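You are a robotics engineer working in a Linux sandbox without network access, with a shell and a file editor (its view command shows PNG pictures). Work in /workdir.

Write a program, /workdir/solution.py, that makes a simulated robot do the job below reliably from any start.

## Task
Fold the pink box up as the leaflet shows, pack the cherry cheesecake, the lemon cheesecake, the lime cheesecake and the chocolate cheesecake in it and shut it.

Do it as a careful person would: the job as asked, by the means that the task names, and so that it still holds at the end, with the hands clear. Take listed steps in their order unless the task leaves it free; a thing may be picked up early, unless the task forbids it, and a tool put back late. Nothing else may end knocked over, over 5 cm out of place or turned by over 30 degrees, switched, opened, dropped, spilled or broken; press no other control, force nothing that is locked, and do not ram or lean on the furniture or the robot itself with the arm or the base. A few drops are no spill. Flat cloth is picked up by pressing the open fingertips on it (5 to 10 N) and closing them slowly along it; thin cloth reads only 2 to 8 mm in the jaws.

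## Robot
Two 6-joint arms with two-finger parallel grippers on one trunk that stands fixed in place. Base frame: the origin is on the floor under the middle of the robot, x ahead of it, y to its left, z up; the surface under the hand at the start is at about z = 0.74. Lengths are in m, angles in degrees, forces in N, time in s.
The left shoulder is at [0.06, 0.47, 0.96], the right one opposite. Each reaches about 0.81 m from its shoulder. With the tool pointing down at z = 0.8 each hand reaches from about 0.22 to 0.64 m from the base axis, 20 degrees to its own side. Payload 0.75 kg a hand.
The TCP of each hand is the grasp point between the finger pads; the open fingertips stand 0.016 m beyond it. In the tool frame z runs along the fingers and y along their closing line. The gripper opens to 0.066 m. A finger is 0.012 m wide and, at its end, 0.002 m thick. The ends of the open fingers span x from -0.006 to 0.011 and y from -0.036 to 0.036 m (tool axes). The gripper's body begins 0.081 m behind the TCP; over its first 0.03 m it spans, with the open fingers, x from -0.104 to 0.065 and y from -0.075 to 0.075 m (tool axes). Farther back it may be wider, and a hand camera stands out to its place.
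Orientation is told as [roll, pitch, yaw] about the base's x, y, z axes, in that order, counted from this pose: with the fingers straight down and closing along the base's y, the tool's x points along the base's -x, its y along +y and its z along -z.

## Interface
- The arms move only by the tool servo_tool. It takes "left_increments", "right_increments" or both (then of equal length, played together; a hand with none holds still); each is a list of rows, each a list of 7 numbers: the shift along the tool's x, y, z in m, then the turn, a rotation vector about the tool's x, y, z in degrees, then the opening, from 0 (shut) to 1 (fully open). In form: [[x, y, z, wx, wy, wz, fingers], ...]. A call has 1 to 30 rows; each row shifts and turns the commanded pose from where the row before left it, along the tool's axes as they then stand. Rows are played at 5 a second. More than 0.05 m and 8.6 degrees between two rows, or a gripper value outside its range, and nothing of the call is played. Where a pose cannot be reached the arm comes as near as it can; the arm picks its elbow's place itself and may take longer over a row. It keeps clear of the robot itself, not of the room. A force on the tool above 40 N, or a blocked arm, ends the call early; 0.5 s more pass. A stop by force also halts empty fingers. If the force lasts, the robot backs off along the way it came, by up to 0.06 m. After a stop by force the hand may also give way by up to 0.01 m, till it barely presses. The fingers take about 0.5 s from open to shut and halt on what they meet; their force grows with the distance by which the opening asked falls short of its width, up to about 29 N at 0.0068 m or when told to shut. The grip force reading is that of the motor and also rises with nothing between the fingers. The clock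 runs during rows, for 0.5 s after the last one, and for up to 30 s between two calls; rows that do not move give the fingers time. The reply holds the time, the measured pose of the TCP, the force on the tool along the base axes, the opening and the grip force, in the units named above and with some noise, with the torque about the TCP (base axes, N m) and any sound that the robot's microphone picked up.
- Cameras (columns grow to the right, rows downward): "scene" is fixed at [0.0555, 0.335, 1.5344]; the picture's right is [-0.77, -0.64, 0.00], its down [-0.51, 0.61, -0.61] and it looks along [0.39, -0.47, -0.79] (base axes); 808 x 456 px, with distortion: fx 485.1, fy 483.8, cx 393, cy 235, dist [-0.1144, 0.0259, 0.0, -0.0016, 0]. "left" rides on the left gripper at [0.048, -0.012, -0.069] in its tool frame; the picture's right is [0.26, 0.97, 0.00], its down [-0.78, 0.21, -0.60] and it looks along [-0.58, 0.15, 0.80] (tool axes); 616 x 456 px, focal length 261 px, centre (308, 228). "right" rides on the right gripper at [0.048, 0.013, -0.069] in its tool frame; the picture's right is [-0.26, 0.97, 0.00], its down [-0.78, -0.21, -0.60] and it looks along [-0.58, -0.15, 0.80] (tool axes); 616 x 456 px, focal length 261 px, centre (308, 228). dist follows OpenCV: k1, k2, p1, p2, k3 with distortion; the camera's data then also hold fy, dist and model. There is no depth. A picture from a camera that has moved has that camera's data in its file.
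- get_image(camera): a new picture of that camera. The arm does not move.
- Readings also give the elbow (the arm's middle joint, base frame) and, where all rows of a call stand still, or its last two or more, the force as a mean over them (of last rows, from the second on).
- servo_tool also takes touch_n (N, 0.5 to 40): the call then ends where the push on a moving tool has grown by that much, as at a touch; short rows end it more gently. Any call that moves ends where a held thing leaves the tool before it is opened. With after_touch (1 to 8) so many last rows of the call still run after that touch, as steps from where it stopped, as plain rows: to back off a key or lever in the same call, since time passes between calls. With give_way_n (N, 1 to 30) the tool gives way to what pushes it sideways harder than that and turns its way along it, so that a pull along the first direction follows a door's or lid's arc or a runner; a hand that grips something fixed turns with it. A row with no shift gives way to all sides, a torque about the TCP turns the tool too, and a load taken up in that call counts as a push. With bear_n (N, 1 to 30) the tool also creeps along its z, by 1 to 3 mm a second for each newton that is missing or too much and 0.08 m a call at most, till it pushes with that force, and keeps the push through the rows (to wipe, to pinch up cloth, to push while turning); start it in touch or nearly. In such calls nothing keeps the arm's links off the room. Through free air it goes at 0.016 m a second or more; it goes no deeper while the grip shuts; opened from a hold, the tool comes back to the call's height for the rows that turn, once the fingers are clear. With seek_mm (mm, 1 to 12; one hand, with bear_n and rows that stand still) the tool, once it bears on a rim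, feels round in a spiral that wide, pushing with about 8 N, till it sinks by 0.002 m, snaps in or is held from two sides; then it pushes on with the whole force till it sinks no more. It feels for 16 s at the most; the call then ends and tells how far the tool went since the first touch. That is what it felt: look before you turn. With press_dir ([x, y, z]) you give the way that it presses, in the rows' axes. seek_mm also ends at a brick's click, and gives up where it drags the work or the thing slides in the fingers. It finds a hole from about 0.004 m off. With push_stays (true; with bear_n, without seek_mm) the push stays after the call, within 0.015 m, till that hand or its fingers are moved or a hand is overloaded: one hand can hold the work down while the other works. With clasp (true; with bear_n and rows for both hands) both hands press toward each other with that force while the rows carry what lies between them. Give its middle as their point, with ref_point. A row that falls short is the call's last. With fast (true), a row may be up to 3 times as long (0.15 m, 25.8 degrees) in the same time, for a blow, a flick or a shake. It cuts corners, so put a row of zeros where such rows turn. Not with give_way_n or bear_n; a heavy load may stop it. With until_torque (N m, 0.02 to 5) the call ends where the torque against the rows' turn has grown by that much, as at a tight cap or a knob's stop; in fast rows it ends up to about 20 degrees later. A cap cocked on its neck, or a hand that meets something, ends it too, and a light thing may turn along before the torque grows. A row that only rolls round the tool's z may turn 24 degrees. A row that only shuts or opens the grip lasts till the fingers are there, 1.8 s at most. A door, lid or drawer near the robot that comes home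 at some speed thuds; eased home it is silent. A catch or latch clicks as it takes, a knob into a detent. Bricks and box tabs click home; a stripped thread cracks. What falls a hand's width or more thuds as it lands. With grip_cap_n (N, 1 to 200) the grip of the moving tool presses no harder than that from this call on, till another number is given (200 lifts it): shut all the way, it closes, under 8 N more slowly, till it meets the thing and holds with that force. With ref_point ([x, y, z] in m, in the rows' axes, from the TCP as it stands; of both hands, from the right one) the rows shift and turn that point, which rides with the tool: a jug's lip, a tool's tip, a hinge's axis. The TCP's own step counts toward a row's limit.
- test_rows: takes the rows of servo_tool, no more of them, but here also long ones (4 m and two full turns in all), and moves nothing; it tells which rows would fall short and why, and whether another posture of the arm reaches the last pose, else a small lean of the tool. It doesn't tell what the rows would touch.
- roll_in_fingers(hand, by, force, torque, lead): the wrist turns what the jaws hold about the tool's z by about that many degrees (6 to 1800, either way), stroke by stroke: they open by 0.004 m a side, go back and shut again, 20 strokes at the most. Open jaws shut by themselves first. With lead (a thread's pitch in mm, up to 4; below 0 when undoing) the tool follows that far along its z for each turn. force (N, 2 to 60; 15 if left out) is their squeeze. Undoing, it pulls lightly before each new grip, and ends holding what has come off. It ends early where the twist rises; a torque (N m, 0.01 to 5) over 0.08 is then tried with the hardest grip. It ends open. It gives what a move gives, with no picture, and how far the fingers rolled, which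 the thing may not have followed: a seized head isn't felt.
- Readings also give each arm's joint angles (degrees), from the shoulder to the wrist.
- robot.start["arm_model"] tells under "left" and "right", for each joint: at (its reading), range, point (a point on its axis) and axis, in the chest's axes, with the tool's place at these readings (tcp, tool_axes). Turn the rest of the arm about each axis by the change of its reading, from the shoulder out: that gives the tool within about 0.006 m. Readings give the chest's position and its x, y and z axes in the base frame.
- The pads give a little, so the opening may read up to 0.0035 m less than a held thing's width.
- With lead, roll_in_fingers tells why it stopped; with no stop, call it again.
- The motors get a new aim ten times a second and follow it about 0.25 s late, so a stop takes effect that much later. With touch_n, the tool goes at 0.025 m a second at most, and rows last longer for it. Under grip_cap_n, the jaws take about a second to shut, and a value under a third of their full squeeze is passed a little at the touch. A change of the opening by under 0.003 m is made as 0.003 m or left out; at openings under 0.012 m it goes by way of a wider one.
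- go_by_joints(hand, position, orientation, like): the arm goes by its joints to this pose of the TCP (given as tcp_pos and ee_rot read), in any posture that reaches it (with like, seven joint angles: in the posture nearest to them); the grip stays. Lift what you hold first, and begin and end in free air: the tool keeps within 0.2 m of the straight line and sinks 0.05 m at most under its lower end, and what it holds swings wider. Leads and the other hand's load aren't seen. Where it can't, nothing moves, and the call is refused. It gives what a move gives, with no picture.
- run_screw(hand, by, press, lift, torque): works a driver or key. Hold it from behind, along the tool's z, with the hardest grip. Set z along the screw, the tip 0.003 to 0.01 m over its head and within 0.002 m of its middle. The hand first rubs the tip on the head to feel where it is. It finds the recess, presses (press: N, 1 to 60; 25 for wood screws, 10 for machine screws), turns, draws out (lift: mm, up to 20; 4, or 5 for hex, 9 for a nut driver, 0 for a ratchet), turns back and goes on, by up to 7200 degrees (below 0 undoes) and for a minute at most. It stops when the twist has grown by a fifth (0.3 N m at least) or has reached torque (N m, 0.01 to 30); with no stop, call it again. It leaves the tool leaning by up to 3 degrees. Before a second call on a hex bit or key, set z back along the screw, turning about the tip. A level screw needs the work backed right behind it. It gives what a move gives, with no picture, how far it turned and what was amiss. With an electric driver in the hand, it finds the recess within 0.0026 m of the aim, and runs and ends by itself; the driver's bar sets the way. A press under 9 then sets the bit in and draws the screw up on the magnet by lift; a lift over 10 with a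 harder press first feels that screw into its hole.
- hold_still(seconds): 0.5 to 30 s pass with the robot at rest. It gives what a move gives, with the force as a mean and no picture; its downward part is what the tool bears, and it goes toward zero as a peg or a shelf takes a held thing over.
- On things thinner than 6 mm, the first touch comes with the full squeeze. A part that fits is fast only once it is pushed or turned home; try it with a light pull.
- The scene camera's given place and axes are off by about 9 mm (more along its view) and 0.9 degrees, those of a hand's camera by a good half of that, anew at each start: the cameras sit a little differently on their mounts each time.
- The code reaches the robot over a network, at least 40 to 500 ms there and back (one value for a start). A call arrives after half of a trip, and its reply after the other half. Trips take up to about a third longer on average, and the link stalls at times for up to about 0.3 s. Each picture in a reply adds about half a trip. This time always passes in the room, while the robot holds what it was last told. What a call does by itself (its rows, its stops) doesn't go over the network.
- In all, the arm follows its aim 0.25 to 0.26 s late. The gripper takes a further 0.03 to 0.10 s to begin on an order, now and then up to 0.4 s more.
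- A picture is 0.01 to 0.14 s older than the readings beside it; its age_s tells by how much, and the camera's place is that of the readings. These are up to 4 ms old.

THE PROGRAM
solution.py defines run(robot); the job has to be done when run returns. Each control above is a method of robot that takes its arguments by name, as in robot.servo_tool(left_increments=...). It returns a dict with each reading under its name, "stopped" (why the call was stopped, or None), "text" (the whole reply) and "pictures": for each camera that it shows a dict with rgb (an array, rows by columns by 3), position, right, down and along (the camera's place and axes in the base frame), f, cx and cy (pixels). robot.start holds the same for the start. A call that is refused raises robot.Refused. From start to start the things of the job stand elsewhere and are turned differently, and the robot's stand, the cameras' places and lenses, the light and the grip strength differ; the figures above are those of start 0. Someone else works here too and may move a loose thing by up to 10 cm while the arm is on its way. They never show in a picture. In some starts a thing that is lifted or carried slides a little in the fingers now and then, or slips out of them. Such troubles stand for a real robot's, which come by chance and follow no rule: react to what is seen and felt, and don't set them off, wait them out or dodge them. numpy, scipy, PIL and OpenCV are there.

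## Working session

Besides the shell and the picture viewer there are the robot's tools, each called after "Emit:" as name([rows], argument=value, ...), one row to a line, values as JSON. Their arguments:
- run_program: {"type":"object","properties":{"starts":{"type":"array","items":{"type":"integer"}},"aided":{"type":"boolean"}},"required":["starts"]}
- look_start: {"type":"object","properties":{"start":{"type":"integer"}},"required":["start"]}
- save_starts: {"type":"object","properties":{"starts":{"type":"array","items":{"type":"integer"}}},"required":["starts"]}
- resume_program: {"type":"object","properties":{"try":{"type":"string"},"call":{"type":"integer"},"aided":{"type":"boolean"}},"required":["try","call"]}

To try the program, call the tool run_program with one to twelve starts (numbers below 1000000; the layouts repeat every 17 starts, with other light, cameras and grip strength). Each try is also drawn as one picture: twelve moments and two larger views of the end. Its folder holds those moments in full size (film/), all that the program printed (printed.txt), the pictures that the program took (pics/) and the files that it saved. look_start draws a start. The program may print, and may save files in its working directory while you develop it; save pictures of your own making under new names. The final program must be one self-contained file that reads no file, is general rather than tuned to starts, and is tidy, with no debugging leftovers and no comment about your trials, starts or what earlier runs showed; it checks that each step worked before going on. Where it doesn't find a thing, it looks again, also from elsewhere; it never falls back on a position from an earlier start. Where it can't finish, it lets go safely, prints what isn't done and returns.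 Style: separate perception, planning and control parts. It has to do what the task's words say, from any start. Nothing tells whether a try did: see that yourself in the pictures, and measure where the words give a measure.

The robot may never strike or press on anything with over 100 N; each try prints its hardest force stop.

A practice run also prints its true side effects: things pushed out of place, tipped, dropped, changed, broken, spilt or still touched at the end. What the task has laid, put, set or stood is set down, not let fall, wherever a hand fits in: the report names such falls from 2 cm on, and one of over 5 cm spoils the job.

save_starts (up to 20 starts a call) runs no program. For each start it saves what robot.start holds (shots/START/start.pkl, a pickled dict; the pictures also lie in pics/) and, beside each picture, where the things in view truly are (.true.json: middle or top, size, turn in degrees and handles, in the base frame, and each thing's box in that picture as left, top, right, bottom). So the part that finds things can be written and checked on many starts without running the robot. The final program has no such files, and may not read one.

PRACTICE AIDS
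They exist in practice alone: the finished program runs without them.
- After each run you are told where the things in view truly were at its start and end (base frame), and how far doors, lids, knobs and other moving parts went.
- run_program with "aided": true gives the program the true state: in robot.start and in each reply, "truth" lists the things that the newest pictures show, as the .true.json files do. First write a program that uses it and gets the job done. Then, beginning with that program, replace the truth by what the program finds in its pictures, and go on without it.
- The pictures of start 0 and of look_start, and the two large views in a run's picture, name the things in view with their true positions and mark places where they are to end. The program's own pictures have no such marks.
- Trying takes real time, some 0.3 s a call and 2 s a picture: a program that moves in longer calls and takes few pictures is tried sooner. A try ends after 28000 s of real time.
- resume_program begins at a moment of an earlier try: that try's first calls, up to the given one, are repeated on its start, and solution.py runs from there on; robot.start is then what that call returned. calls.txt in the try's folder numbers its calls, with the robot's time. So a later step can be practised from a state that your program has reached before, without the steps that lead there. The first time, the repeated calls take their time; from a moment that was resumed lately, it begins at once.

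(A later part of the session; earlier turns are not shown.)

```bash
cd /workdir; cat src/parts/p5_job.py
```

```text
# ==================================================================================================
# The job: each step looks, acts and checks; after a setback it is taken up again from what is seen
# ==================================================================================================

class Job:
    """The steps of the leaflet, the packing and the shutting."""

    TRIES = 5

    def __init__(self, robot):
        self.rig = Rig(robot)
        self.world, self.planner = self.rig.world, self.rig.planner
        self.uncalibrated = set(HANDS)
        self.pins = {}                       # hand -> the key with which it presses the card down
        self.doubts = {}                     # fold -> its range, while its angle is unconfirmed
        self.locked = False
        self.packed = {}                     # flavour -> spot
        self.tried = set()                   # cakes that have been reached for

    def steps(self):
        step = functools.partial
        return [('find the box and the cakes', self.survey),
                ('raise the two sides', self.raise_sides),
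                ('fold the four ears', self.fold_ears),
                ('raise the front wall', self.raise_front),
                ('roll the inner wall over the ears', self.roll_front),
                ('raise the back wall', self.raise_back),
                ('fold the wings and the flap', self.fold_wings),
                *[(f'pack the {flavour} cheesecake', step(self.pack, flavour)) for flavour in FLAVOURS],
                ('shut the box', self.shut)]

    def run(self):
        steps = self.steps()
        for number, (title, action) in enumerate(steps):
            if not self.persist(title, action):
                self.withdraw()
                print('Not done:', '; '.join(title for title, _ in steps[number:]))
                return
        self.withdraw()
        print('The box is folded, packed and shut.')

    def persist(self, title, action):
        for attempt in range(self.TRIES):
            try:
                if attempt:
                    self.recover()
                action()
                return True
            except Setback as setback:
                print(f'{title}: {setback}')
        return False

    # ---- Looking ---------------------------------------------------------------------------------

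    def look(self, camera):
        picture = self.rig.look(camera)
        if camera in self.uncalibrated and self.rig.gap(camera) > OPEN - 12 \
                and self.world.fit_mount(picture):
            self.uncalibrated.discard(camera)
        return picture

    def glance(self, hand):
        """Look from close by just before acting; returns the box frame."""
        before = self.world.place
        self.world.nudge(1, 0.3)
        if not self.world.follow([self.look(hand)]):
            raise Setback('the box is not as it was last seen')
        if norm(self.world.place[:2] - before[:2]) > 0.025:
            raise Setback('the box has moved')
        return self.world.box

    def inspect(self, hand, view):
        """Find the box's place and its doubtful folds from a viewpoint, or else from others."""
        self.go_to_view(hand, view)
        if not self.world.follow([self.look(hand)], self.doubts, anywhere=True):
            self.search_box()
        self.doubts = {}

    def go_to_view(self, hand, view):
        """Go to a viewpoint in the box frame, or as near to it as the arm reaches."""
        key = view.on(self.world.box)
        back = unit((self.rig.arms[hand].kinematics.shoulder - key.tip) * [1, 1, 0])
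        options = [key.shifted(*back * distance) for distance in range(0, 200, 25)]
        self.rig.travel(hand, options[self.planner.choose(hand, [[k] for k in options], np.eye(4))[0]])

    def search_box(self):
        self.release()
        for left, right in zip(TABLE_VIEWS['left'], TABLE_VIEWS['right']):
            self.rig.travel('right', right)
            self.rig.travel('left', left)
            pictures = [self.look(camera) for camera in ('right', 'left', 'scene')]
            if self.world.follow(pictures, self.doubts, anywhere=True):
                self.rig.travel('left', LEFT_PARK)
                return
        raise Setback('the box is not to be seen')

    def survey(self):
        rig, world = self.rig, self.world
        for left, right in zip(TABLE_VIEWS['left'], TABLE_VIEWS['right']):
            rig.jump('right', right)
            rig.jump('left', left)
            scene = self.look('scene')
            if world.find_blank([self.look('right'), scene]):
                break
        else:
            raise Setback('the flat box is not to be seen')
        self.inspect('right', ABOVE_BASE)
        picture = self.look('left')
        world.align(picture)
        world.board = find_board([(p, world.camera(p)[0]) for p in (picture, scene)])
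        self.search_cakes(FLAVOURS)
        rig.travel('left', LEFT_PARK)

    def search_cakes(self, wanted):
        """Look the table over until these cakes have been seen."""
        best, heights = {}, (BOARD_SIZE[2] + CAKE_HEIGHT, CAKE_HEIGHT)
        for view in TABLE_VIEWS['left']:
            self.rig.travel('left', view)
            picture = self.look('left')
            self.world.follow([picture])
            camera = self.world.camera(picture)[0]
            for height in heights:
                for sighting in find_cakes(picture, camera, TABLE + height * MM):
                    flavour = flavour_of(sighting.tint)
                    if flavour in wanted and sighting.score > best.get(flavour, 0):
                        best[flavour] = sighting.score
                        self.world.cakes[flavour] = fit_rim(picture, camera, sighting.top)[0]
            if len(best) == len(wanted):
                return
        raise Setback('no cheesecake seen of ' + ', '.join(set(wanted) - set(best)))

    # ---- Holding the box down, letting go and moving it ------------------------------------------

    def pin(self, hand, options, force):
        """Press the card on the table with a hand's fingertips, unless it already does so."""
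        if any(self.pins.get(hand) is option for option in options):
            return
        self.release(hand)
        key = self.planner.pick(hand, options)
        self.rig.travel(hand, key.raised(65).jaws(OPEN), self.world.box)
        box = self.glance(hand)
        self.rig.approach(hand, key.raised(9), box)
        self.pins[hand] = key
        self.rig.move(box, step=4, **{hand: [key.pressing(4), key.pressing(force)]})

    def release(self, *hands):
        """Take these hands, or both, off the card that they press."""
        for hand in hands or HANDS:
            if self.pins.pop(hand, None):
                goal = self.rig.goal[hand]
                self.rig.move(step=15, **{hand: [goal, goal.raised(85)]})

    def let_go(self):
        """Open the working hand and draw it back, then take the other one off the card."""
        for hand in HANDS:
            goal = self.rig.goal[hand]
            if hand not in self.pins and goal.tip[2] < TABLE + 0.14:
                wider = goal.jaws(min(OPEN, self.rig.gap(hand) + 16), rows=3)
                self.rig.move(step=12, grip=Rig.FULL_GRIP, **{hand: [wider, goal.backed(60)]})
        self.release()
        self.world.nudge(8, 3)

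    def recover(self):
        self.let_go()
        if self.world.cakes:
            self.rig.travel('left', LEFT_PARK)
            self.inspect('right', ABOVE_LID if self.locked else ABOVE_BASE)

    def withdraw(self):
        """Leave the hands empty and clear of everything."""
        for action in (self.let_go, lambda: self.rig.travel('left', LEFT_PARK),
                       lambda: self.rig.travel('right', TABLE_VIEWS['right'][0])):
            try:
                action()
            except Setback as setback:
                print(f'withdraw: {setback}')

    def bring_box(self, name, *later):
        """See to it that the box lies where a stage can be done, and later ones too if possible."""
        for _ in range(3):
            if self.planner.suits(name):
                return
            holds = [CREASES[side].astride(self.world.angle(side)) for side in ('side_r', 'side_l')
                     if self.world.angle(side) > 60]
            places = self.planner.places_near(name, turning=bool(holds))
            place, slack = self.planner.station((name, *later), places)
            if later and slack < 0.002:
                place, slack = self.planner.station([name], places)
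            if place is None:
                raise Setback('there is no room to move the box within reach')
            if norm((place - self.world.place) * [1, 1, 0.15]) < 0.008:
                return
            self.release()
            holds = [key for key in holds if self.planner.can_slide('right', key, place)]
            if self.locked:
                self.slide_by_front(place)
            elif holds:
                self.slide_by_side(place, holds[0])
            else:
                self.drag(place)

    def way_to(self, place):
        """Box frames from where the box lies to a place."""
        count = int(norm((place - self.world.place) * [1, 1, 0.2]) / 0.01) + 2
        return [on_table(p) for p in np.linspace(self.world.place, place, count)[1:]]

    def drag(self, place):
        """Draw the flat blank along under two fingertips."""
        self.pin('right', BASE_PINS['right'], 9)
        key = self.pins['right'].pressing(9)
        pull = 4 * unit(np.r_[place[:2] - self.world.place[:2], 0])
        keys = [key.on(box) for box in self.way_to(np.r_[place[:2], self.world.place[2]])]
        self.rig.move(right=[replace(k, force=k.force + pull) for k in keys])
        self.world.nudge(15, 6, np.r_[place[:2], self.world.place[2]])
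        self.release()
        self.inspect('right', ABOVE_BASE)

    def slide_by_side(self, place, key):
        rig, world = self.rig, self.world
        rig.travel('left', LEFT_PARK)
        rig.travel('right', key.backed(50), world.box)
        rig.approach('right', key, self.glance('right'))
        rig.grasp('right', 'the card', (0.8, 6))
        way = self.way_to(place)
        rig.move(right=[key.jaws(0).on(box) for box in way])
        world.nudge(8, 3, place)
        rig.move(way[-1], step=15, right=[key.jaws(40, rows=3), key.backed(60)])
        self.inspect('right', ABOVE_BASE)

    def grip_front(self, grip):
        """Take the finished front wall between the left fingers."""
        rig = self.rig
        key = self.planner.pick('left', [on_wall(22, 36, tilt) for tilt in (6, 10, 14)])
        self.inspect('left', BEFORE_FRONT)
        rig.travel('left', key.raised(55), self.world.box)
        rig.approach('left', key, self.glance('left'))
        rig.grasp('left', 'the front wall', (6, 16), grip, rest=3)
        return key

    def slide_by_front(self, place):
        key = self.grip_front(8)
        way = self.way_to(place)
        self.rig.move(left=[key.jaws(0).on(box) for box in way])
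        self.world.nudge(6, 2, place)
        self.rig.move(way[-1], step=15, grip=Rig.FULL_GRIP, left=[key.jaws(36, rows=3), key.raised(70)])
        self.inspect('left', BEFORE_FRONT)

    # ---- Folding ---------------------------------------------------------------------------------

    def stand(self, crease, inset, roll):
        """Set the standing finger on the card; returns the box frame as the finger felt it."""
        rig, box, key = self.rig, self.world.box, crease.key(inset, roll, OPEN)
        rig.approach('right', key.raised(7), box, tolerance=1)
        rig.move(box, step=3, right=[key.raised(1), key.pressing(5)])
        box = pose(position=np.clip(rig.error('right'), -0.004, 0.004)) @ box
        rig.rebase('right', key.on(box))
        return box

    def pinch(self, crease, target):
        """Pinch a panel's edge once, and fold it as far towards a target as the hold allows."""
        rig, world, name = self.rig, self.world, crease.hinges[0]
        fold = max(0, world.angle(*crease.hinges))
        above = crease.key(*crease.start(fold), OPEN).raised(crease.length * sind(fold) + 25)
        rig.travel('right', above, world.box)
        self.glance('right')
        fold = max(0, world.angle(*crease.hinges))
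        inset, roll = crease.start(fold)
        box = self.stand(crease, inset, roll)
        self.doubts[name] = 0, 110
        world.nudge(8, 2)
        try:
            if fold - roll < 22:
                self.lift_edge(crease, inset, crease.lifting(inset, fold, roll), box)
            else:
                stages = crease.bending(inset, fold, roll, target)
                self.bend_panel(crease, inset, stages, box, 30 if stages[-1][0] == target else 1)
        except Slipped:
            world.loosen(15, name)
        finally:
            self.unpinch(crease, inset, box)

    def lift_edge(self, crease, inset, stages, box):
        """Squeeze a low panel's edge lightly and take it up by rolling the hand."""
        rig, rest, press = self.rig, crease.rest(stages[-1][0]), crease.LIFTING_PRESS
        self.world.expect(8, **{crease.hinges[0]: rest})
        keys = [crease.touching(inset, stage, press, 3).jaws(0) for stage in stages]
        rig.move(box, right=rig.goal['right'].pressing(press))
        rig.move(box, rest=3, grip=11 if stages[0][0] < crease.FLAT else 8, right=keys[0].jaws(0, 4))
        if rig.gap('right') < crease.width(inset, *stages[0]) - 12:
            raise Setback("the finger missed the card's edge")
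        rig.arms['right'].holding = True
        rig.move(box, rest=4, right=keys[1:])
        rig.arms['right'].holding = False
        rig.move(box, right=[crease.touching(inset, stage, 16, 2).jaws(0)
                             for stage in stages[::-2] if stage[0] > rest])

    def bend_panel(self, crease, inset, stages, box, held):
        """Close the jaws over a panel, hold it there for so many seconds and ease it back."""
        rig, rest, press = self.rig, crease.rest(stages[-1][0], held), crease.BENDING_PRESS
        self.world.expect(8, **{crease.hinges[0]: rest})
        keys = [replace(rig.goal['right'].pressing(press), rows=3)]
        for fold, roll in stages:
            key, over = crease.touching(inset, (fold, roll), press, 2), fold - roll - 85
            keys.append(key.jaws(key.width - np.clip(1 + over / 10, 1, 1.5)))
        rig.move(box, turn=4, grip=Rig.FULL_GRIP, right=keys)
        rig.wait(held)
        back = [stage for stage in stages[-3::-2] if stage[0] > rest] or stages[:1]
        rig.move(box, right=[crease.touching(inset, stage, 9) for stage in back])

    def unpinch(self, crease, inset, box):
        """Open the jaws about the standing finger and lift them off the panel."""
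        rig, rest = self.rig, self.world.angle(crease.hinges[0])
        roll = np.degrees(np.arcsin(rig.goal['right'].pose[:3, 2] @ box[:3, :3] @ crease.outward))
        upright = max(0, min(roll, rest - 60))
        width = min(OPEN, max(rig.arms['right'].opening, rig.gap('right')) + 4)
< truncated lines 318-359 >
...d:
            rig.wait(twist.held)
        back = twist.sweep(folds, rest)[-2::-1]
        rig.move(box, step=12, right=back + [back[-1].jaws(20, rows=3), back[-1].backed(45)])

    def fold_ears(self):
        def open_ears():
            return [ear for ear in EARS if self.world.angle(ear) < TWISTS[ear].least]

        for ear in open_ears():
            self.bring_box('ears', 'front', 'roll')
            self.pin('left', FRONT_PINS[ear[-2:]], 14)
            self.twist(ear)
            self.world.loosen(2, 'side' + ear[-2:])
        self.release()
        self.rig.travel('left', LEFT_PARK)
        self.inspect('right', ABOVE_BASE)
        if open_ears():
            raise Setback('an ear has sprung back')

    def raise_front(self):
        rig, world = self.rig, self.world
        if world.angle('front') > 25:
            return
        self.crease_up('inner', ('front', 'roll'), ABOVE_FRONT, 60, 16, 14)
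        self.bring_box('front', 'roll')
        self.pin('right', BASE_PINS['right'], 19)
        (above, low), wedge, away = front_scoop()
        rig.travel('left', above, world.box)
        box = self.glance('left')
        rig.approach('left', low, box)
        self.doubts.update(front=(0, 70), inner=(0, 60))
        rig.move(box, step=7, rest=4, left=wedge)
        rig.move(box, step=12, left=away)
        world.expect(6, front=35)
        world.loosen(4, 'inner', *EARS[::3])
        world.nudge(3, 1)
        self.inspect('left', BEFORE_FRONT)
        if world.angle('front') < 25:
            raise Setback('the front wall did not come up')

    def roll_front(self):
        rig, world = self.rig, self.world
        if not self.locked:
            self.bring_box('roll')
            self.pin('right', BASE_PINS['right'], 19)
            rolls = [front_roll(tilt) for tilt in (30, 32, 34, 37, 40)]
            chosen = self.planner.choose('left', [sum(roll, []) for roll in rolls], world.box, 0)[0]
            begin, peck, ease, level, down = rolls[chosen]
            rig.clicks = 0
            rig.travel('left', begin[0].backed(25), world.box)
            box = self.glance('left')
            self.doubts.update(front=(0, 95), top=(0, 90), inner=(0, 130))
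            rig.approach('left', begin, box)
            world.expect(15, front=55, top=15, inner=60)
            rig.move(box, step=7, rest=12, left=peck)
            rig.move(box, step=10, left=ease)
            rig.move(box, step=6, rest=3, left=level)
            rig.move(box, step=4, rest=3, left=down)
            self.release('right')
            self.lock(self.draw_in())
        self.rig.travel('right', ABOVE_LID, world.box)
        self.inspect('left', BEFORE_FRONT)
        if abs(world.angle('front') - 90) > 10:
            self.locked = False
            raise Setback('the front wall does not stand')

    def draw_in(self):
        """Draw the box nearer by the half-rolled wall while the left hand comes upright."""
        place = self.planner.station(['lock'], self.planner.places_ahead('lock'), 0.008)[0]
        if place is None:
            raise Setback('there is no room to draw the box within reach')
        half = on_table((self.world.place + place) / 2)
        self.rig.move(step=8, turn=3, grip=Rig.FULL_GRIP, left=[
            straddling(-72, 27, 18, 17, x=ASIDE).on(half),
            straddling(-73, 22, 9, 14, x=ASIDE).on(on_table(place))])
        self.world.nudge(4, 1, place)
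        return self.world.box

    def lock(self, box):
        """Close the double wall and drive its tabs into their slots."""
        rig, world = self.rig, self.world
        world.expect(5, front=90, top=45, inner=120, side_l=87, side_r=87)
        self.squeeze_wall(box, 0)
        if not rig.clicks and 13 < rig.gap('left') < 25:
            self.push_inner_wall(box)
        if not rig.clicks and 6 < rig.gap('left') < 14:
            self.press_ridge(box)
        if not rig.clicks:
            world.expect(15, front=70, top=40, inner=90)
            raise Setback('the tabs did not click')
        self.locked = True
        world.expect(1, front=90, side_l=89, side_r=89, **dict.fromkeys(EARS, 90))
        world.expect(3, top=77, inner=102)
        self.doubts = {'front': (40, 95)}
        wide = on_wall(20, 28, 8, ASIDE)
        rig.move(box, step=15, left=[wide.jaws(28, rows=3), wide.raised(60)])

    def squeeze_wall(self, box, width, press=0, **more):
        key = on_wall(20, width, 8, ASIDE).jaws(width, rows=3).pressing(press)
        self.rig.move(box, step=2, rest=3, left=key, **more)

    def push_inner_wall(self, box):
        """Push the inner wall shut from inside when its tabs have run aground on the base."""
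        rig = self.rig
        rig.travel('right', on_inner_wall(-10, 100), box)
        rig.approach('right', [on_inner_wall(-50, 70), on_inner_wall(-52, 22)], box)
        rig.move(box, step=3, right=on_inner_wall(-58, 20))
        rig.move(box, step=2, left=replace(backing_wall(5), rows=3), right=on_inner_wall(-61, 20, 5))
        rig.move(box, step=2, rest=3, left=backing_wall(18), right=on_inner_wall(-70, 23, 18))
        self.squeeze_wall(box, 0, right=on_inner_wall(-70, 22, 3))
        rig.move(box, step=12, right=[
            on_inner_wall(-58, 26), on_inner_wall(-52, 70), on_inner_wall(-10, 100)])

    def press_ridge(self, box):
        """Press on the closed wall's top, with the jaws just tight enough to guide the tabs."""
        rig = self.rig
        rig.travel('right', on_ridge(-10, 100), box)
        rig.move(box, step=14, right=[on_ridge(-76, 75), on_ridge(-76, 62)])
        for force, width in ((14, 7), (24, 7), (24, 0), (24, 9), (24, 0)):
            if not rig.clicks:
                self.squeeze_wall(box, width, 8, right=on_ridge(-75, 53, force))
        rig.move(box, step=12, right=[on_ridge(-75, 56), on_ridge(-70, 75), on_ridge(0, 110)])

    def raise_back(self):
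        """Tip the box so that the right hand gets under the lid, and swing lid and back wall up."""
        rig, world = self.rig, self.world
        if world.angle('back') > 25:
            return
        self.bring_box('back', 'wings')
        self.inspect('right', ABOVE_LID)
        wall = self.grip_front(Rig.FULL_GRIP).jaws(0)
        box = world.box
        self.doubts.update(back=(0, 70), lid=(-10, 40))
        rig.travel('right', beyond_flap(345, 30), box)
        rig.move(box, turn=4, left=[wall.on(tipped(part * TIPPING)) for part in np.arange(1, 5) / 4])
        rig.move(box, step=12, right=beyond_flap(288, 22))
        rig.move(box, left=[wall.on(tipped(angle)) for angle in np.linspace(TIPPING, 0, 8)[1:]],
                 right=[under_flap(40 - angle, 0).on(tipped(angle))
                        for angle in np.linspace(TIPPING, 0, 8)[1:]])
        world.expect(8, back=36, lid=10)
        world.nudge(4, 1.5)
        rig.move(box, rest=3, right=[under_flap(angle, 8) for angle in range(41, 91, 7)])
        rig.move(box, rest=18, right=[under_flap(91, angle) for angle in (15, 22, 30)])
        rig.move(box, right=[under_flap(91, 20), under_flap(91, 10),
                             *[under_flap(angle, 5) for angle in range(85, 29, -8)],
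                             behind(280, 125), beyond_flap(360, 90)])
        rig.move(box, step=15, left=[wall.jaws(30, rows=3), wall.jaws(30).raised(60)])
        self.inspect('right', ABOVE_LID)
        if world.angle('back') < 25:
            raise Setback('the back wall did not come up')

    def fold_wings(self):
        def unfolded():
            return [name for name in (*WINGS, 'flap') if self.world.angle(name) < TWISTS[name].least]

        for name in unfolded():
            self.bring_box('wings')
            self.pin('left', BASE_PINS['left'], 15)
            self.doubts.update(back=(0, 60), lid=(-10, 40))
            self.twist(name)
            if name == 'flap':
                self.world.expect(6, back=min(self.world.angle('back'), 19))
            self.world.loosen(4, 'back', 'lid', 'flap', *WINGS)
            self.inspect('right', ABOVE_LID)
        if unfolded():
            raise Setback('a wing or the flap has sprung back')
        self.release()

    # ---- Packing and shutting --------------------------------------------------------------------

    def see_cake(self, flavour, near, reach):
        """The middle of a cake's top, seen by the left hand within reach of a point; or None."""
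        picture = self.look('left')
        self.world.follow([picture])
        camera = self.world.camera(picture)[0]
        guesses = [s.top for s in find_cakes(picture, camera, near[2], near[:2] - reach - 0.03,
                                             near[:2] + reach + 0.03) if flavour_of(s.tint) == flavour]
        for guess in guesses + [near]:
            top, share = fit_rim(picture, camera, guess)
            if share > 0.4 and norm(top[:2] - near[:2]) < reach:
                return top
        return None

    def free_spot(self, flavour):
        """Far cakes have to be held with leaning fingers, which suits the back row."""
        shoulder = self.rig.arms['left'].kinematics.shoulder
        waiting = sorted((name for name in FLAVOURS if name not in self.packed),
                         key=lambda name: -norm(self.world.cakes[name] - shoulder))
        return [spot for spot in SPOTS if spot not in self.packed.values()][waiting.index(flavour)]

    def pack(self, flavour):
        rig, world = self.rig, self.world
        self.bring_box('pack')
        if flavour in self.tried or not self.packed:
            self.search_cakes([name for name in FLAVOURS if name not in self.packed])
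        self.tried.add(flavour)
        spot = self.free_spot(flavour)
        least = self.planner.spot_tilt(spot)
        tilt, heading = self.planner.cake_grasp(flavour, least)
        top = world.cakes[flavour]
        rig.travel('left', on_cake(top, tilt, heading, OPEN).raised(60))
        for height, reach in ((28, 0.03), (0, 0.01)):
            top = self.see_cake(flavour, top, reach)
            if top is None:
                raise Setback('the cake is not where it was seen')
            world.cakes[flavour] = top
            key = on_cake(top, tilt, heading, OPEN)
            if height:
                rig.approach('left', key.raised(height), tolerance=1.5)
        rig.move(step=8, free=True, left=key)
        rig.grasp('left', 'the cake', (34, 50), grip=4, rest=8)
        del world.cakes[flavour]
        rig.move(step=12, left=key.jaws(0).raised(45))

        key = on_cake(spot_top(spot), max(least, min(tilt, most_tilt(spot))), 90, 0)
        rig.travel('left', key.raised(62), world.box, lowest=70)
        box = self.glance('left')
        if rig.gap('left') < 30:
            raise Setback('the cake slipped from the fingers')
        rig.approach('left', key.raised(30), box, tolerance=1.5)
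        rig.move(box, step=7, rest=2, left=key.raised(-1))
        rig.move(box, left=key.raised(-1).jaws(55, rows=3))
        rig.move(box, step=12, left=key.jaws(55).raised(75))
        world.nudge(2, 1)
        top = self.see_cake(flavour, apply(box, spot_top(spot) + 0.0025 * UP), 0.015)
        if top is None:
            raise Setback('the cake is not on its spot')
        self.packed[flavour] = spot

    def swing_lid(self):
        """Scoop the lid up from behind and lean it over until the flap hangs above the front wall."""
        rig, world = self.rig, self.world
        box, back, lid = world.box, world.angle('back'), world.angle('lid')
        _, y, z = card_point('lid', 0, 276.2, 0, back=back, lid=lid)
        under = max(12, z - 50)
        rig.travel('right', behind(y + 30, z + 50, OPEN), box)
        rig.move(box, free=True, right=[behind(y + 25, under, OPEN), behind(y - 15, under, OPEN)])
        self.doubts.update(back=(0, 95), lid=(0, 95))
        rig.move(box, step=15, right=[behind_lid(angle, lid, 128, (angle - 90) / 5)
                                      for angle in np.linspace(back, 90, 9)])
        rig.move(box, step=10, right=[
            behind_lid(90, angle, np.interp(angle, (10, 67), (128, 62)), force=angle / 22)
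            for angle in np.linspace(min(lid + 8, 67), 67, 8)])
        world.expect(2, back=89)
        world.expect(4, lid=67)
        world.nudge(4, 1)

    def tuck(self):
        """Bend the flap in behind the front wall and press the lid down; the right hand backs the box."""
        rig, world = self.rig, self.world
        flap = world.angle('flap')
        rig.travel('left', on_flap(23, flap, 30, back=90), world.box)
        box = self.glance('left')
        rig.approach('left', on_flap(23, flap, 8, back=90), box)
        rig.move(box, step=5, left=on_flap(23, flap + 5))
        rig.approach('right', [behind_lid(90, 67, 62, -25), behind(100, 90, OPEN),
                               behind(94, 38, OPEN, at=(5, 0, 0))], box)
        backing = [behind(84, 38, OPEN, force=(0, -force, 0), at=(5, 0, 0)) for force in (1, 2.5)]
        rig.move(box, step=5, right=backing[0])
        self.doubts['flap'] = 0, 110
        rig.move(box, step=5, rest=3, right=backing[1],
                 left=[on_flap(23, angle, force=(angle - 55) / 20) for angle in (70, 80, 90, 100, 106)])
        rig.move(box, rest=3, left=[on_flap(slope, np.interp(slope, (12, 17), (100, 106)), force=2.5)
                                    for slope in (20, 17, 14, 12)])
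        rig.move(box, turn=5, rest=3, left=[on_lid(11, 30, 30, 2), on_lid(10, 10, 32, 2), on_lid(9, 3, 32, 2)])
        rig.move(box, step=4, rest=12, left=[on_lid(5, 3, 32, 3), on_lid(1, 3, 32, 5), on_lid(0, 3, 32, 12)])
        rig.move(box, step=6, left=[on_lid(0, 3, 32, off=5), on_lid(0, 3, 32, off=50)],
                 right=behind(110, 70, OPEN))
        world.expect(2, back=87, lid=92, flap=88)
        world.nudge(4, 1)

    def is_shut(self):
        angle = self.world.angle
        return angle('back') > 80 and angle('back', 'lid') > 174 and angle('flap') > 70

    def shut(self):
        rig, world = self.rig, self.world
        if not self.is_shut():
            self.bring_box('pack')
            self.go_to_view('left', BEFORE_FRONT)
            self.inspect('right', ABOVE_LID)
            self.swing_lid()
            self.inspect('left', BEFORE_FRONT)
            self.tuck()
            self.inspect('left', BEFORE_FRONT)
        if not self.is_shut():
            raise Setback('the lid is not down')
        rig.travel('left', on_front_edge(90), world.box)
        box = self.glance('left')
        rig.approach('left', on_front_edge(61), box, tolerance=1)
        rig.move(box, step=3, rest=3, left=[on_front_edge(54, 4), on_front_edge(52, 24)])
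        rig.wait(25)
        rig.move(box, step=10, left=[on_front_edge(54), on_front_edge(100)])
        self.doubts.update(back=(40, 95), lid=(40, 95))
        self.inspect('left', BEFORE_FRONT)
        if not self.is_shut():
            raise Setback('the lid has come up again')


def run(robot):
    Job(robot).run()
```

```bash
cd /workdir; sed -n 312,362p src/parts/p5_job.py; cat src/parts/p4_control.py
```

```text
    def unpinch(self, crease, inset, box):
        """Open the jaws about the standing finger and lift them off the panel."""
        rig, rest = self.rig, self.world.angle(crease.hinges[0])
        roll = np.degrees(np.arcsin(rig.goal['right'].pose[:3, 2] @ box[:3, :3] @ crease.outward))
        upright = max(0, min(roll, rest - 60))
        width = min(OPEN, max(rig.arms['right'].opening, rig.gap('right')) + 4)
        wider = min(OPEN, max(width, crease.width(inset, rest, upright) + 12))
        loose, clear = crease.key(inset, roll, width), crease.key(inset, upright, wider)
        rig.move(box, step=15, grip=Rig.FULL_GRIP, right=[
            replace(loose.pressing(6), rows=2), loose.raised(4), replace(clear.raised(9), rows=3),
            clear.raised(65)])

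    def crease_up(self, name, stages, view, target, enough, least):
        """Pinch a panel until it stays at an angle that is enough, or at last at the least one."""
        crease = CREASES[name]
        for pinches in range(8):
            if self.world.angle(*crease.hinges) > (enough if pinches < 5 else least):
                return
            self.bring_box(*stages)
            self.pinch(crease, target)
            self.inspect('right', view)
        raise Setback('the panel does not stay up')

    def raise_sides(self):
        """Raise the far side first, unless the box has to be turned for it by the near one."""
        planner, names = self.planner, ['side_l', 'side_r']
        if self.world.angle('side_l') < 5 and not planner.suits('side_l') and planner.station(
                ['side_l'], planner.places_near('side_l', turning=False), 0.002)[1] < 0.002:
            names.reverse()
        for name in names:
            self.crease_up(name, [name], ABOVE_BASE, 143, 81, 76)

    def twist(self, name):
        """Grip a panel by its faces, fold it over and ease it back to where it rests."""
        rig, world, twist = self.rig, self.world, TWISTS[name]
        rig.travel('right', twist.key(world.folds).backed(45).jaws(26), world.box)
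        box = self.glance('right')
        folds, rest = world.folds, rest_angle(twist.target, twist.held)
        rig.approach('right', twist.key(folds), box)
        self.doubts[name] = -20, 120
        world.nudge(4, 2)
        rig.grasp('right', 'the card', (0.8, 6))
        world.loosen(30, name)
        rig.move(box, rest=4, right=twist.sweep(folds, world.angle(name)))
        if rig.gap('right') < 0.8:
            raise Setback('the card slipped from the fingers')
        world.expect(4, **{name: rest})
        if twist.held:
            rig.wait(twist.held)
        back = twist.sweep(folds, rest)[-2::-1]
        rig.move(box, step=12, right=back + [back[-1].jaws(20, rows=3), back[-1].backed(45)])


# ==================================================================================================
# Control: the soft arms, and the calls to the robot
# ==================================================================================================

class Arm:
    """An arm's readings, its commanded pose, and a model of how its joints sag, rub and give."""

    STIFFNESS = np.array([165.0, 210, 300, 80, 150, 13])
    MOST_PUSH = 31                           # keeps the force reading under the robot's stop

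    def __init__(self, start, hand):
        self.hand, self.kinematics = hand, Kinematics(start, hand)
        self.read(start)
        self.mount = inverse(self.reading) @ camera_pose(start['pictures'][hand])
        self.opening = self.width / MM
        self.way = np.zeros(6)               # in which each joint last moved, from -1 to 1
        self.holding = False                 # whether it would matter if the jaws lost their hold
        self.adrift = False                  # whether the commanded pose is only roughly known
        self.play = np.radians([0, 1.25, 0.35, 0, 0, 0, 0.17, 1.1, 0.47, 0.15, 0.25, 0.18, 2, 1.7])
        self.play_covariance = np.diag(np.radians(
            [0.03, 0.25, 0.2, 0.1, 0.1, 0.05, 0.05, 0.25, 0.12, 0.05, 0.08, 0.05, 1, 0.5]) ** 2)
        self.stand_still()

    def read(self, reply):
        self.reading = tool_pose(reply, self.hand)
        joints = np.radians(reply[self.hand + '_joint angles'])[Kinematics.JOINTS]
        self.joints = self.kinematics.solve(self.reading, joints)[0]
        self.width = reply[self.hand + '_grip_width']

    def stand_still(self):
        """Take the measured pose as the commanded one."""
        self.commanded, self.aim, self.wrench = self.reading, self.joints, np.zeros(6)

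    def lag(self, joints, way):
        """The matrix that takes the figures of sag and friction to reading less command."""
        far = norm(self.kinematics.stretch(self.kinematics.forward(joints))[:2]) - 0.45
        matrix = np.c_[np.eye(6), -np.diag(way), np.zeros((6, 2))]
        matrix[1, 12:] = far, -way[1] * far
        return matrix

    def command(self, joints, wrench):
        """The pose to command so that the joints come to these and the tool pushes with a wrench."""
        self.way = np.clip(self.way + (joints - self.aim) / np.radians(0.12), -1, 1)
        self.aim, self.wrench = joints, wrench
        size = norm(wrench[:3])
        lag = self.lag(joints, self.way * (1 - 0.5 * min(1, size / 18))) @ self.play
        jacobian = self.kinematics.jacobian(joints)[1]
        if size > 1:
            friction = self.STIFFNESS * (self.lag(joints, np.zeros(6)) @ self.play - lag)
            rub = np.linalg.lstsq(jacobian.T, friction, rcond=1e-3)[0][:3] @ wrench[:3] / size
            wrench = wrench * min(1, max(10, self.MOST_PUSH - rub) / size)
        return self.kinematics.forward(joints - lag + jacobian.T @ wrench / self.STIFFNESS)

    def learn(self, before):
        """Refine the figures of sag and friction after a move through free air."""
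        commanded, error = self.kinematics.solve(self.commanded, self.joints)
        moved = (self.joints - before) * self.way > np.radians(0.3)
        short = (self.aim - self.joints) * self.way > np.radians(0.05)
        use = (np.abs(self.way) > 0.99) & (moved | short)
        matrix = self.lag(self.joints, self.way)[use]
        surprise = (self.joints - commanded)[use] - matrix @ self.play
        if error > 1e-4 or not use.any() or np.abs(surprise).max() > np.radians(2):
            return
        drift = [0.01, 0.06, 0.04, 0.02, 0.02, 0.02, 0.01, 0.05, 0.03, 0.01, 0.01, 0.01, 0, 0]
        covariance = self.play_covariance + np.diag(np.radians(drift) ** 2)
        noise = np.diag(np.radians([0.06, 0.15, 0.15, 0.1, 0.1, 0.15])[use] ** 2)
        gain = covariance @ matrix.T @ np.linalg.inv(matrix @ covariance @ matrix.T + noise)
        self.play = self.play + gain @ surprise
        self.play_covariance = covariance - gain @ matrix @ covariance


def split(start, end, least=0):
    """The shifts and turns of the rows from one pose to another, each with the pose it ends at."""
    change, rows = inverse(start) @ end, []
    shift, turn = change[:3, 3], rotvec(change[:3, :3])
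    count = int(max(norm(shift) / 0.049, np.degrees(norm(turn)) / 8.5, least)) + 1
    for i in range(count):
        row = np.r_[rot(-turn * i / count) @ shift / count, np.degrees(turn / count)]
        start = start @ pose(rot(turn / count), row[:3])
        rows.append((row.tolist(), start))
    return rows


class Rig:
    """Moves the hands through keys and takes the pictures."""

    FULL_GRIP = 200

    def __init__(self, robot):
        self.robot = robot
        self.arms = {hand: Arm(robot.start, hand) for hand in HANDS}
        self.world = World(robot.start, self.arms)
        self.planner = Planner(self.world)
        self.goal = {hand: Key(self.world.tool(hand)) for hand in HANDS}
        self.clicks = 0

    def call(self, control, **arguments):
        try:
            reply = getattr(self.robot, control)(**arguments)
        except self.robot.Refused as refusal:
            raise Refusal(f'{control} was refused: {refusal}') from refusal
        if control != 'get_image':
            for arm in self.arms.values():
                arm.read(reply)
        self.clicks += sum(line.count('click') for line in reply['text'].splitlines()
                           if line.startswith('heard'))
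        return reply

    def anchor(self, hand, commanded, joints):
        """Command a pose outright, in the posture nearest to these joints."""
        turn = Rotation.from_matrix(commanded[:3, :3] @ FINGERS_DOWN).as_euler('xyz', degrees=True)
        reply = self.call('go_by_joints', hand=hand, position=commanded[:3, 3].tolist(),
                          orientation=turn.tolist(),
                          like=np.degrees(np.insert(joints, 2, 0)).tolist())
        self.arms[hand].adrift = False
        return reply

    def check(self, reply, moving=()):
        """Halt the moving hands if a call was cut short; returns the reason if it is harmless."""
        reason = reply['stopped'] or ''.join(re.findall(r'.*out of reach.*', reply['text']))
        slipped = 'left the tool' in reason
        if not reason or slipped and not any(
                arm.holding and hand in reason for hand, arm in self.arms.items()):
            return reason
        for hand in moving:
            arm = self.arms[hand]
            arm.stand_still()
            arm.commanded = arm.command(arm.joints, np.zeros(6))
            self.goal[hand] = Key(self.world.tool(hand))
        self.resume()
        raise (Slipped if slipped else Setback)(reason)

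    def resume(self, poses=None):
        """Restore the commanded poses, for which a stop has put the measured ones."""
        measured = {hand: arm.reading for hand, arm in self.arms.items()}
        for hand, arm in self.arms.items():
            commanded = (poses or {}).get(hand, arm.commanded)
            try:
                self.anchor(hand, commanded, arm.joints)
            except Refusal:
                arm.adrift = True
                self.call('servo_tool', **{hand + '_increments': [
                    row + [arm.opening / OPEN] for row, _ in split(measured[hand], commanded)]})

    def look(self, camera):
        return self.world.picture(camera, self.call('get_image', camera=camera)['pictures'][camera])

    def wait(self, seconds):
        if self.check(self.call('hold_still', seconds=seconds)):
            self.resume()

    def gap(self, hand):
        """The opening that the jaws read, in millimetres."""
        return self.arms[hand].width / MM

    def error(self, hand):
        return apply(self.world.tool(hand), TIP) - self.goal[hand].tip

    def path(self, hand, keys, step, turn):
        """The tool's pose, its opening and its wrench for each row on the way through keys."""
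        arm, last, path = self.arms[hand], self.goal[hand], []
        opening, wrench = arm.opening, arm.wrench
        for key in keys:
            opening = float(np.clip(opening if key.width is None else key.width, 0, OPEN))
            swing = rotvec(key.pose[:3, :3] @ last.pose[:3, :3].T)
            shift, more = key.tip - last.tip, key.wrench - wrench
            count = int(np.ceil(max(norm(shift) / MM / step, np.degrees(norm(swing)) / turn,
                                    norm(more[:3]) / 6, key.rows, 1)))
            for part in np.arange(1, count + 1) / count:
                axes = rot(swing * part) @ last.pose[:3, :3]
                path.append((pose(axes, last.tip + shift * part - axes @ TIP), opening,
                             wrench + more * part))
            last, wrench = key, key.wrench
        joints = [arm.aim]
        for tool, _, _ in path:
            joints.append(self.planner.joints(hand, tool, joints[-1]))
        return [(q, opening, wrench) for q, (_, opening, wrench) in zip(joints[1:], path)]

    def rows(self, hand, path):
        """The rows that command a path, each with the pose that it ends at."""
        arm, rows = self.arms[hand], []
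        for joints, opening, wrench in path:
            last, swing = arm.commanded, np.abs(joints - arm.aim).max()
            arm.commanded = arm.command(joints, wrench)
            arm.holding &= opening <= arm.opening
            arm.opening = opening
            rows += [(row + [opening / OPEN], end)
                     for row, end in split(last, arm.commanded, swing / 0.25)]
        return rows

    def play(self, rows, options):
        """Play the hands' rows, which are equal in number, going on after harmless stops."""
        done, count = 0, max(map(len, rows.values()))
        while done < count:
            increments = {hand + '_increments': [row for row, _ in rows[hand][done:done + 30]]
                          for hand in rows}
            reason = self.check(self.call('servo_tool', **increments, **options), rows)
            stopped_in = re.search(r'row (\d+)', reason)
            done = min(count, done + (max(1, int(stopped_in[1])) if stopped_in else 30))
            if reason:
                self.resume({hand: rows[hand][done - 1][1] for hand in rows})

    def move(self, frame=None, step=30, turn=7, rest=1, grip=None, free=False, **keys):
        """Take one hand or both through keys in a frame, by so many mm and degrees a row.

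        rest rows of standing still follow. grip caps the jaws' force from now on. A free move
        touches nothing, so that the arms' play can be learnt from it.
        """
        frame = np.eye(4) if frame is None else frame
        keys = {hand: [key.on(frame) for key in (k if isinstance(k, list) else [k])]
                for hand, k in keys.items()}
        paths = {hand: self.path(hand, keys[hand], step, turn) for hand in keys}
        before = {hand: self.arms[hand].joints for hand in keys}
        rows = {hand: self.rows(hand, paths[hand]) for hand in keys}
        count = max(map(len, rows.values())) + rest
        for hand in keys:
            row, last = rows[hand][-1]
            rows[hand] += [([0.0] * 6 + row[6:], last)] * (count - len(rows[hand]))
            self.goal[hand] = Key(keys[hand][-1].pose)
        self.play(rows, {} if grip is None else {'grip_cap_n': grip})
        for hand in keys if free else ():
            self.arms[hand].learn(before[hand])

    def set_jaws(self, hand, width, grip=FULL_GRIP, rest=1):
        self.move(grip=grip, rest=rest, **{hand: self.goal[hand].jaws(width, rows=3)})

    def grasp(self, hand, thing, widths, grip=FULL_GRIP, rest=1):
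        """Shut the jaws on a thing that has to read between two widths."""
        self.set_jaws(hand, 0, grip, rest)
        if not widths[0] < self.gap(hand) < widths[1]:
            raise Setback(f'{thing} is not between the fingers')
        self.arms[hand].holding = True

    def jump(self, hand, key):
        """Go by the joints to a key in the base frame; this also fixes the commanded pose."""
        arm = self.arms[hand]
        before = arm.aim = arm.joints
        near = norm(key.tip - apply(self.world.tool(hand), TIP)) < 0.03
        joints = self.planner.joints(hand, key.pose, before) if near \
            else self.planner.posture(hand, key.pose)
        commanded = arm.command(joints, np.zeros(6))
        reply = self.anchor(hand, commanded, joints)
        arm.commanded, self.goal[hand] = commanded, Key(key.pose)
        if self.check(reply, [hand]):
            self.resume()
        arm.learn(before)

    def travel(self, hand, key, frame=None, lowest=0):
        """Go through free air to a key."""
        key = key if frame is None else key.on(frame)
        self.move(turn=8, free=True, **{hand: self.planner.route(hand, self.goal[hand], key, lowest)})
        if norm(self.error(hand)) > 0.012 or self.arms[hand].adrift:
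            with contextlib.suppress(Refusal):
                self.jump(hand, key)

    def approach(self, hand, keys, frame=None, tolerance=2):
        """Go straight through free air, and correct until the fingertips are at the last key."""
        self.move(frame, step=14, free=True, **{hand: keys})
        for _ in range(3):
            if norm(self.error(hand)) < tolerance * MM:
                break
            self.arms[hand].aim = self.arms[hand].joints
            self.move(free=True, **{hand: self.goal[hand]})

    def rebase(self, hand, key):
        """Take a key as the hand's goal, without counting the change as a move of its joints."""
        arm = self.arms[hand]
        arm.aim, self.goal[hand] = self.planner.joints(hand, key.pose, arm.joints), Key(key.pose)
```

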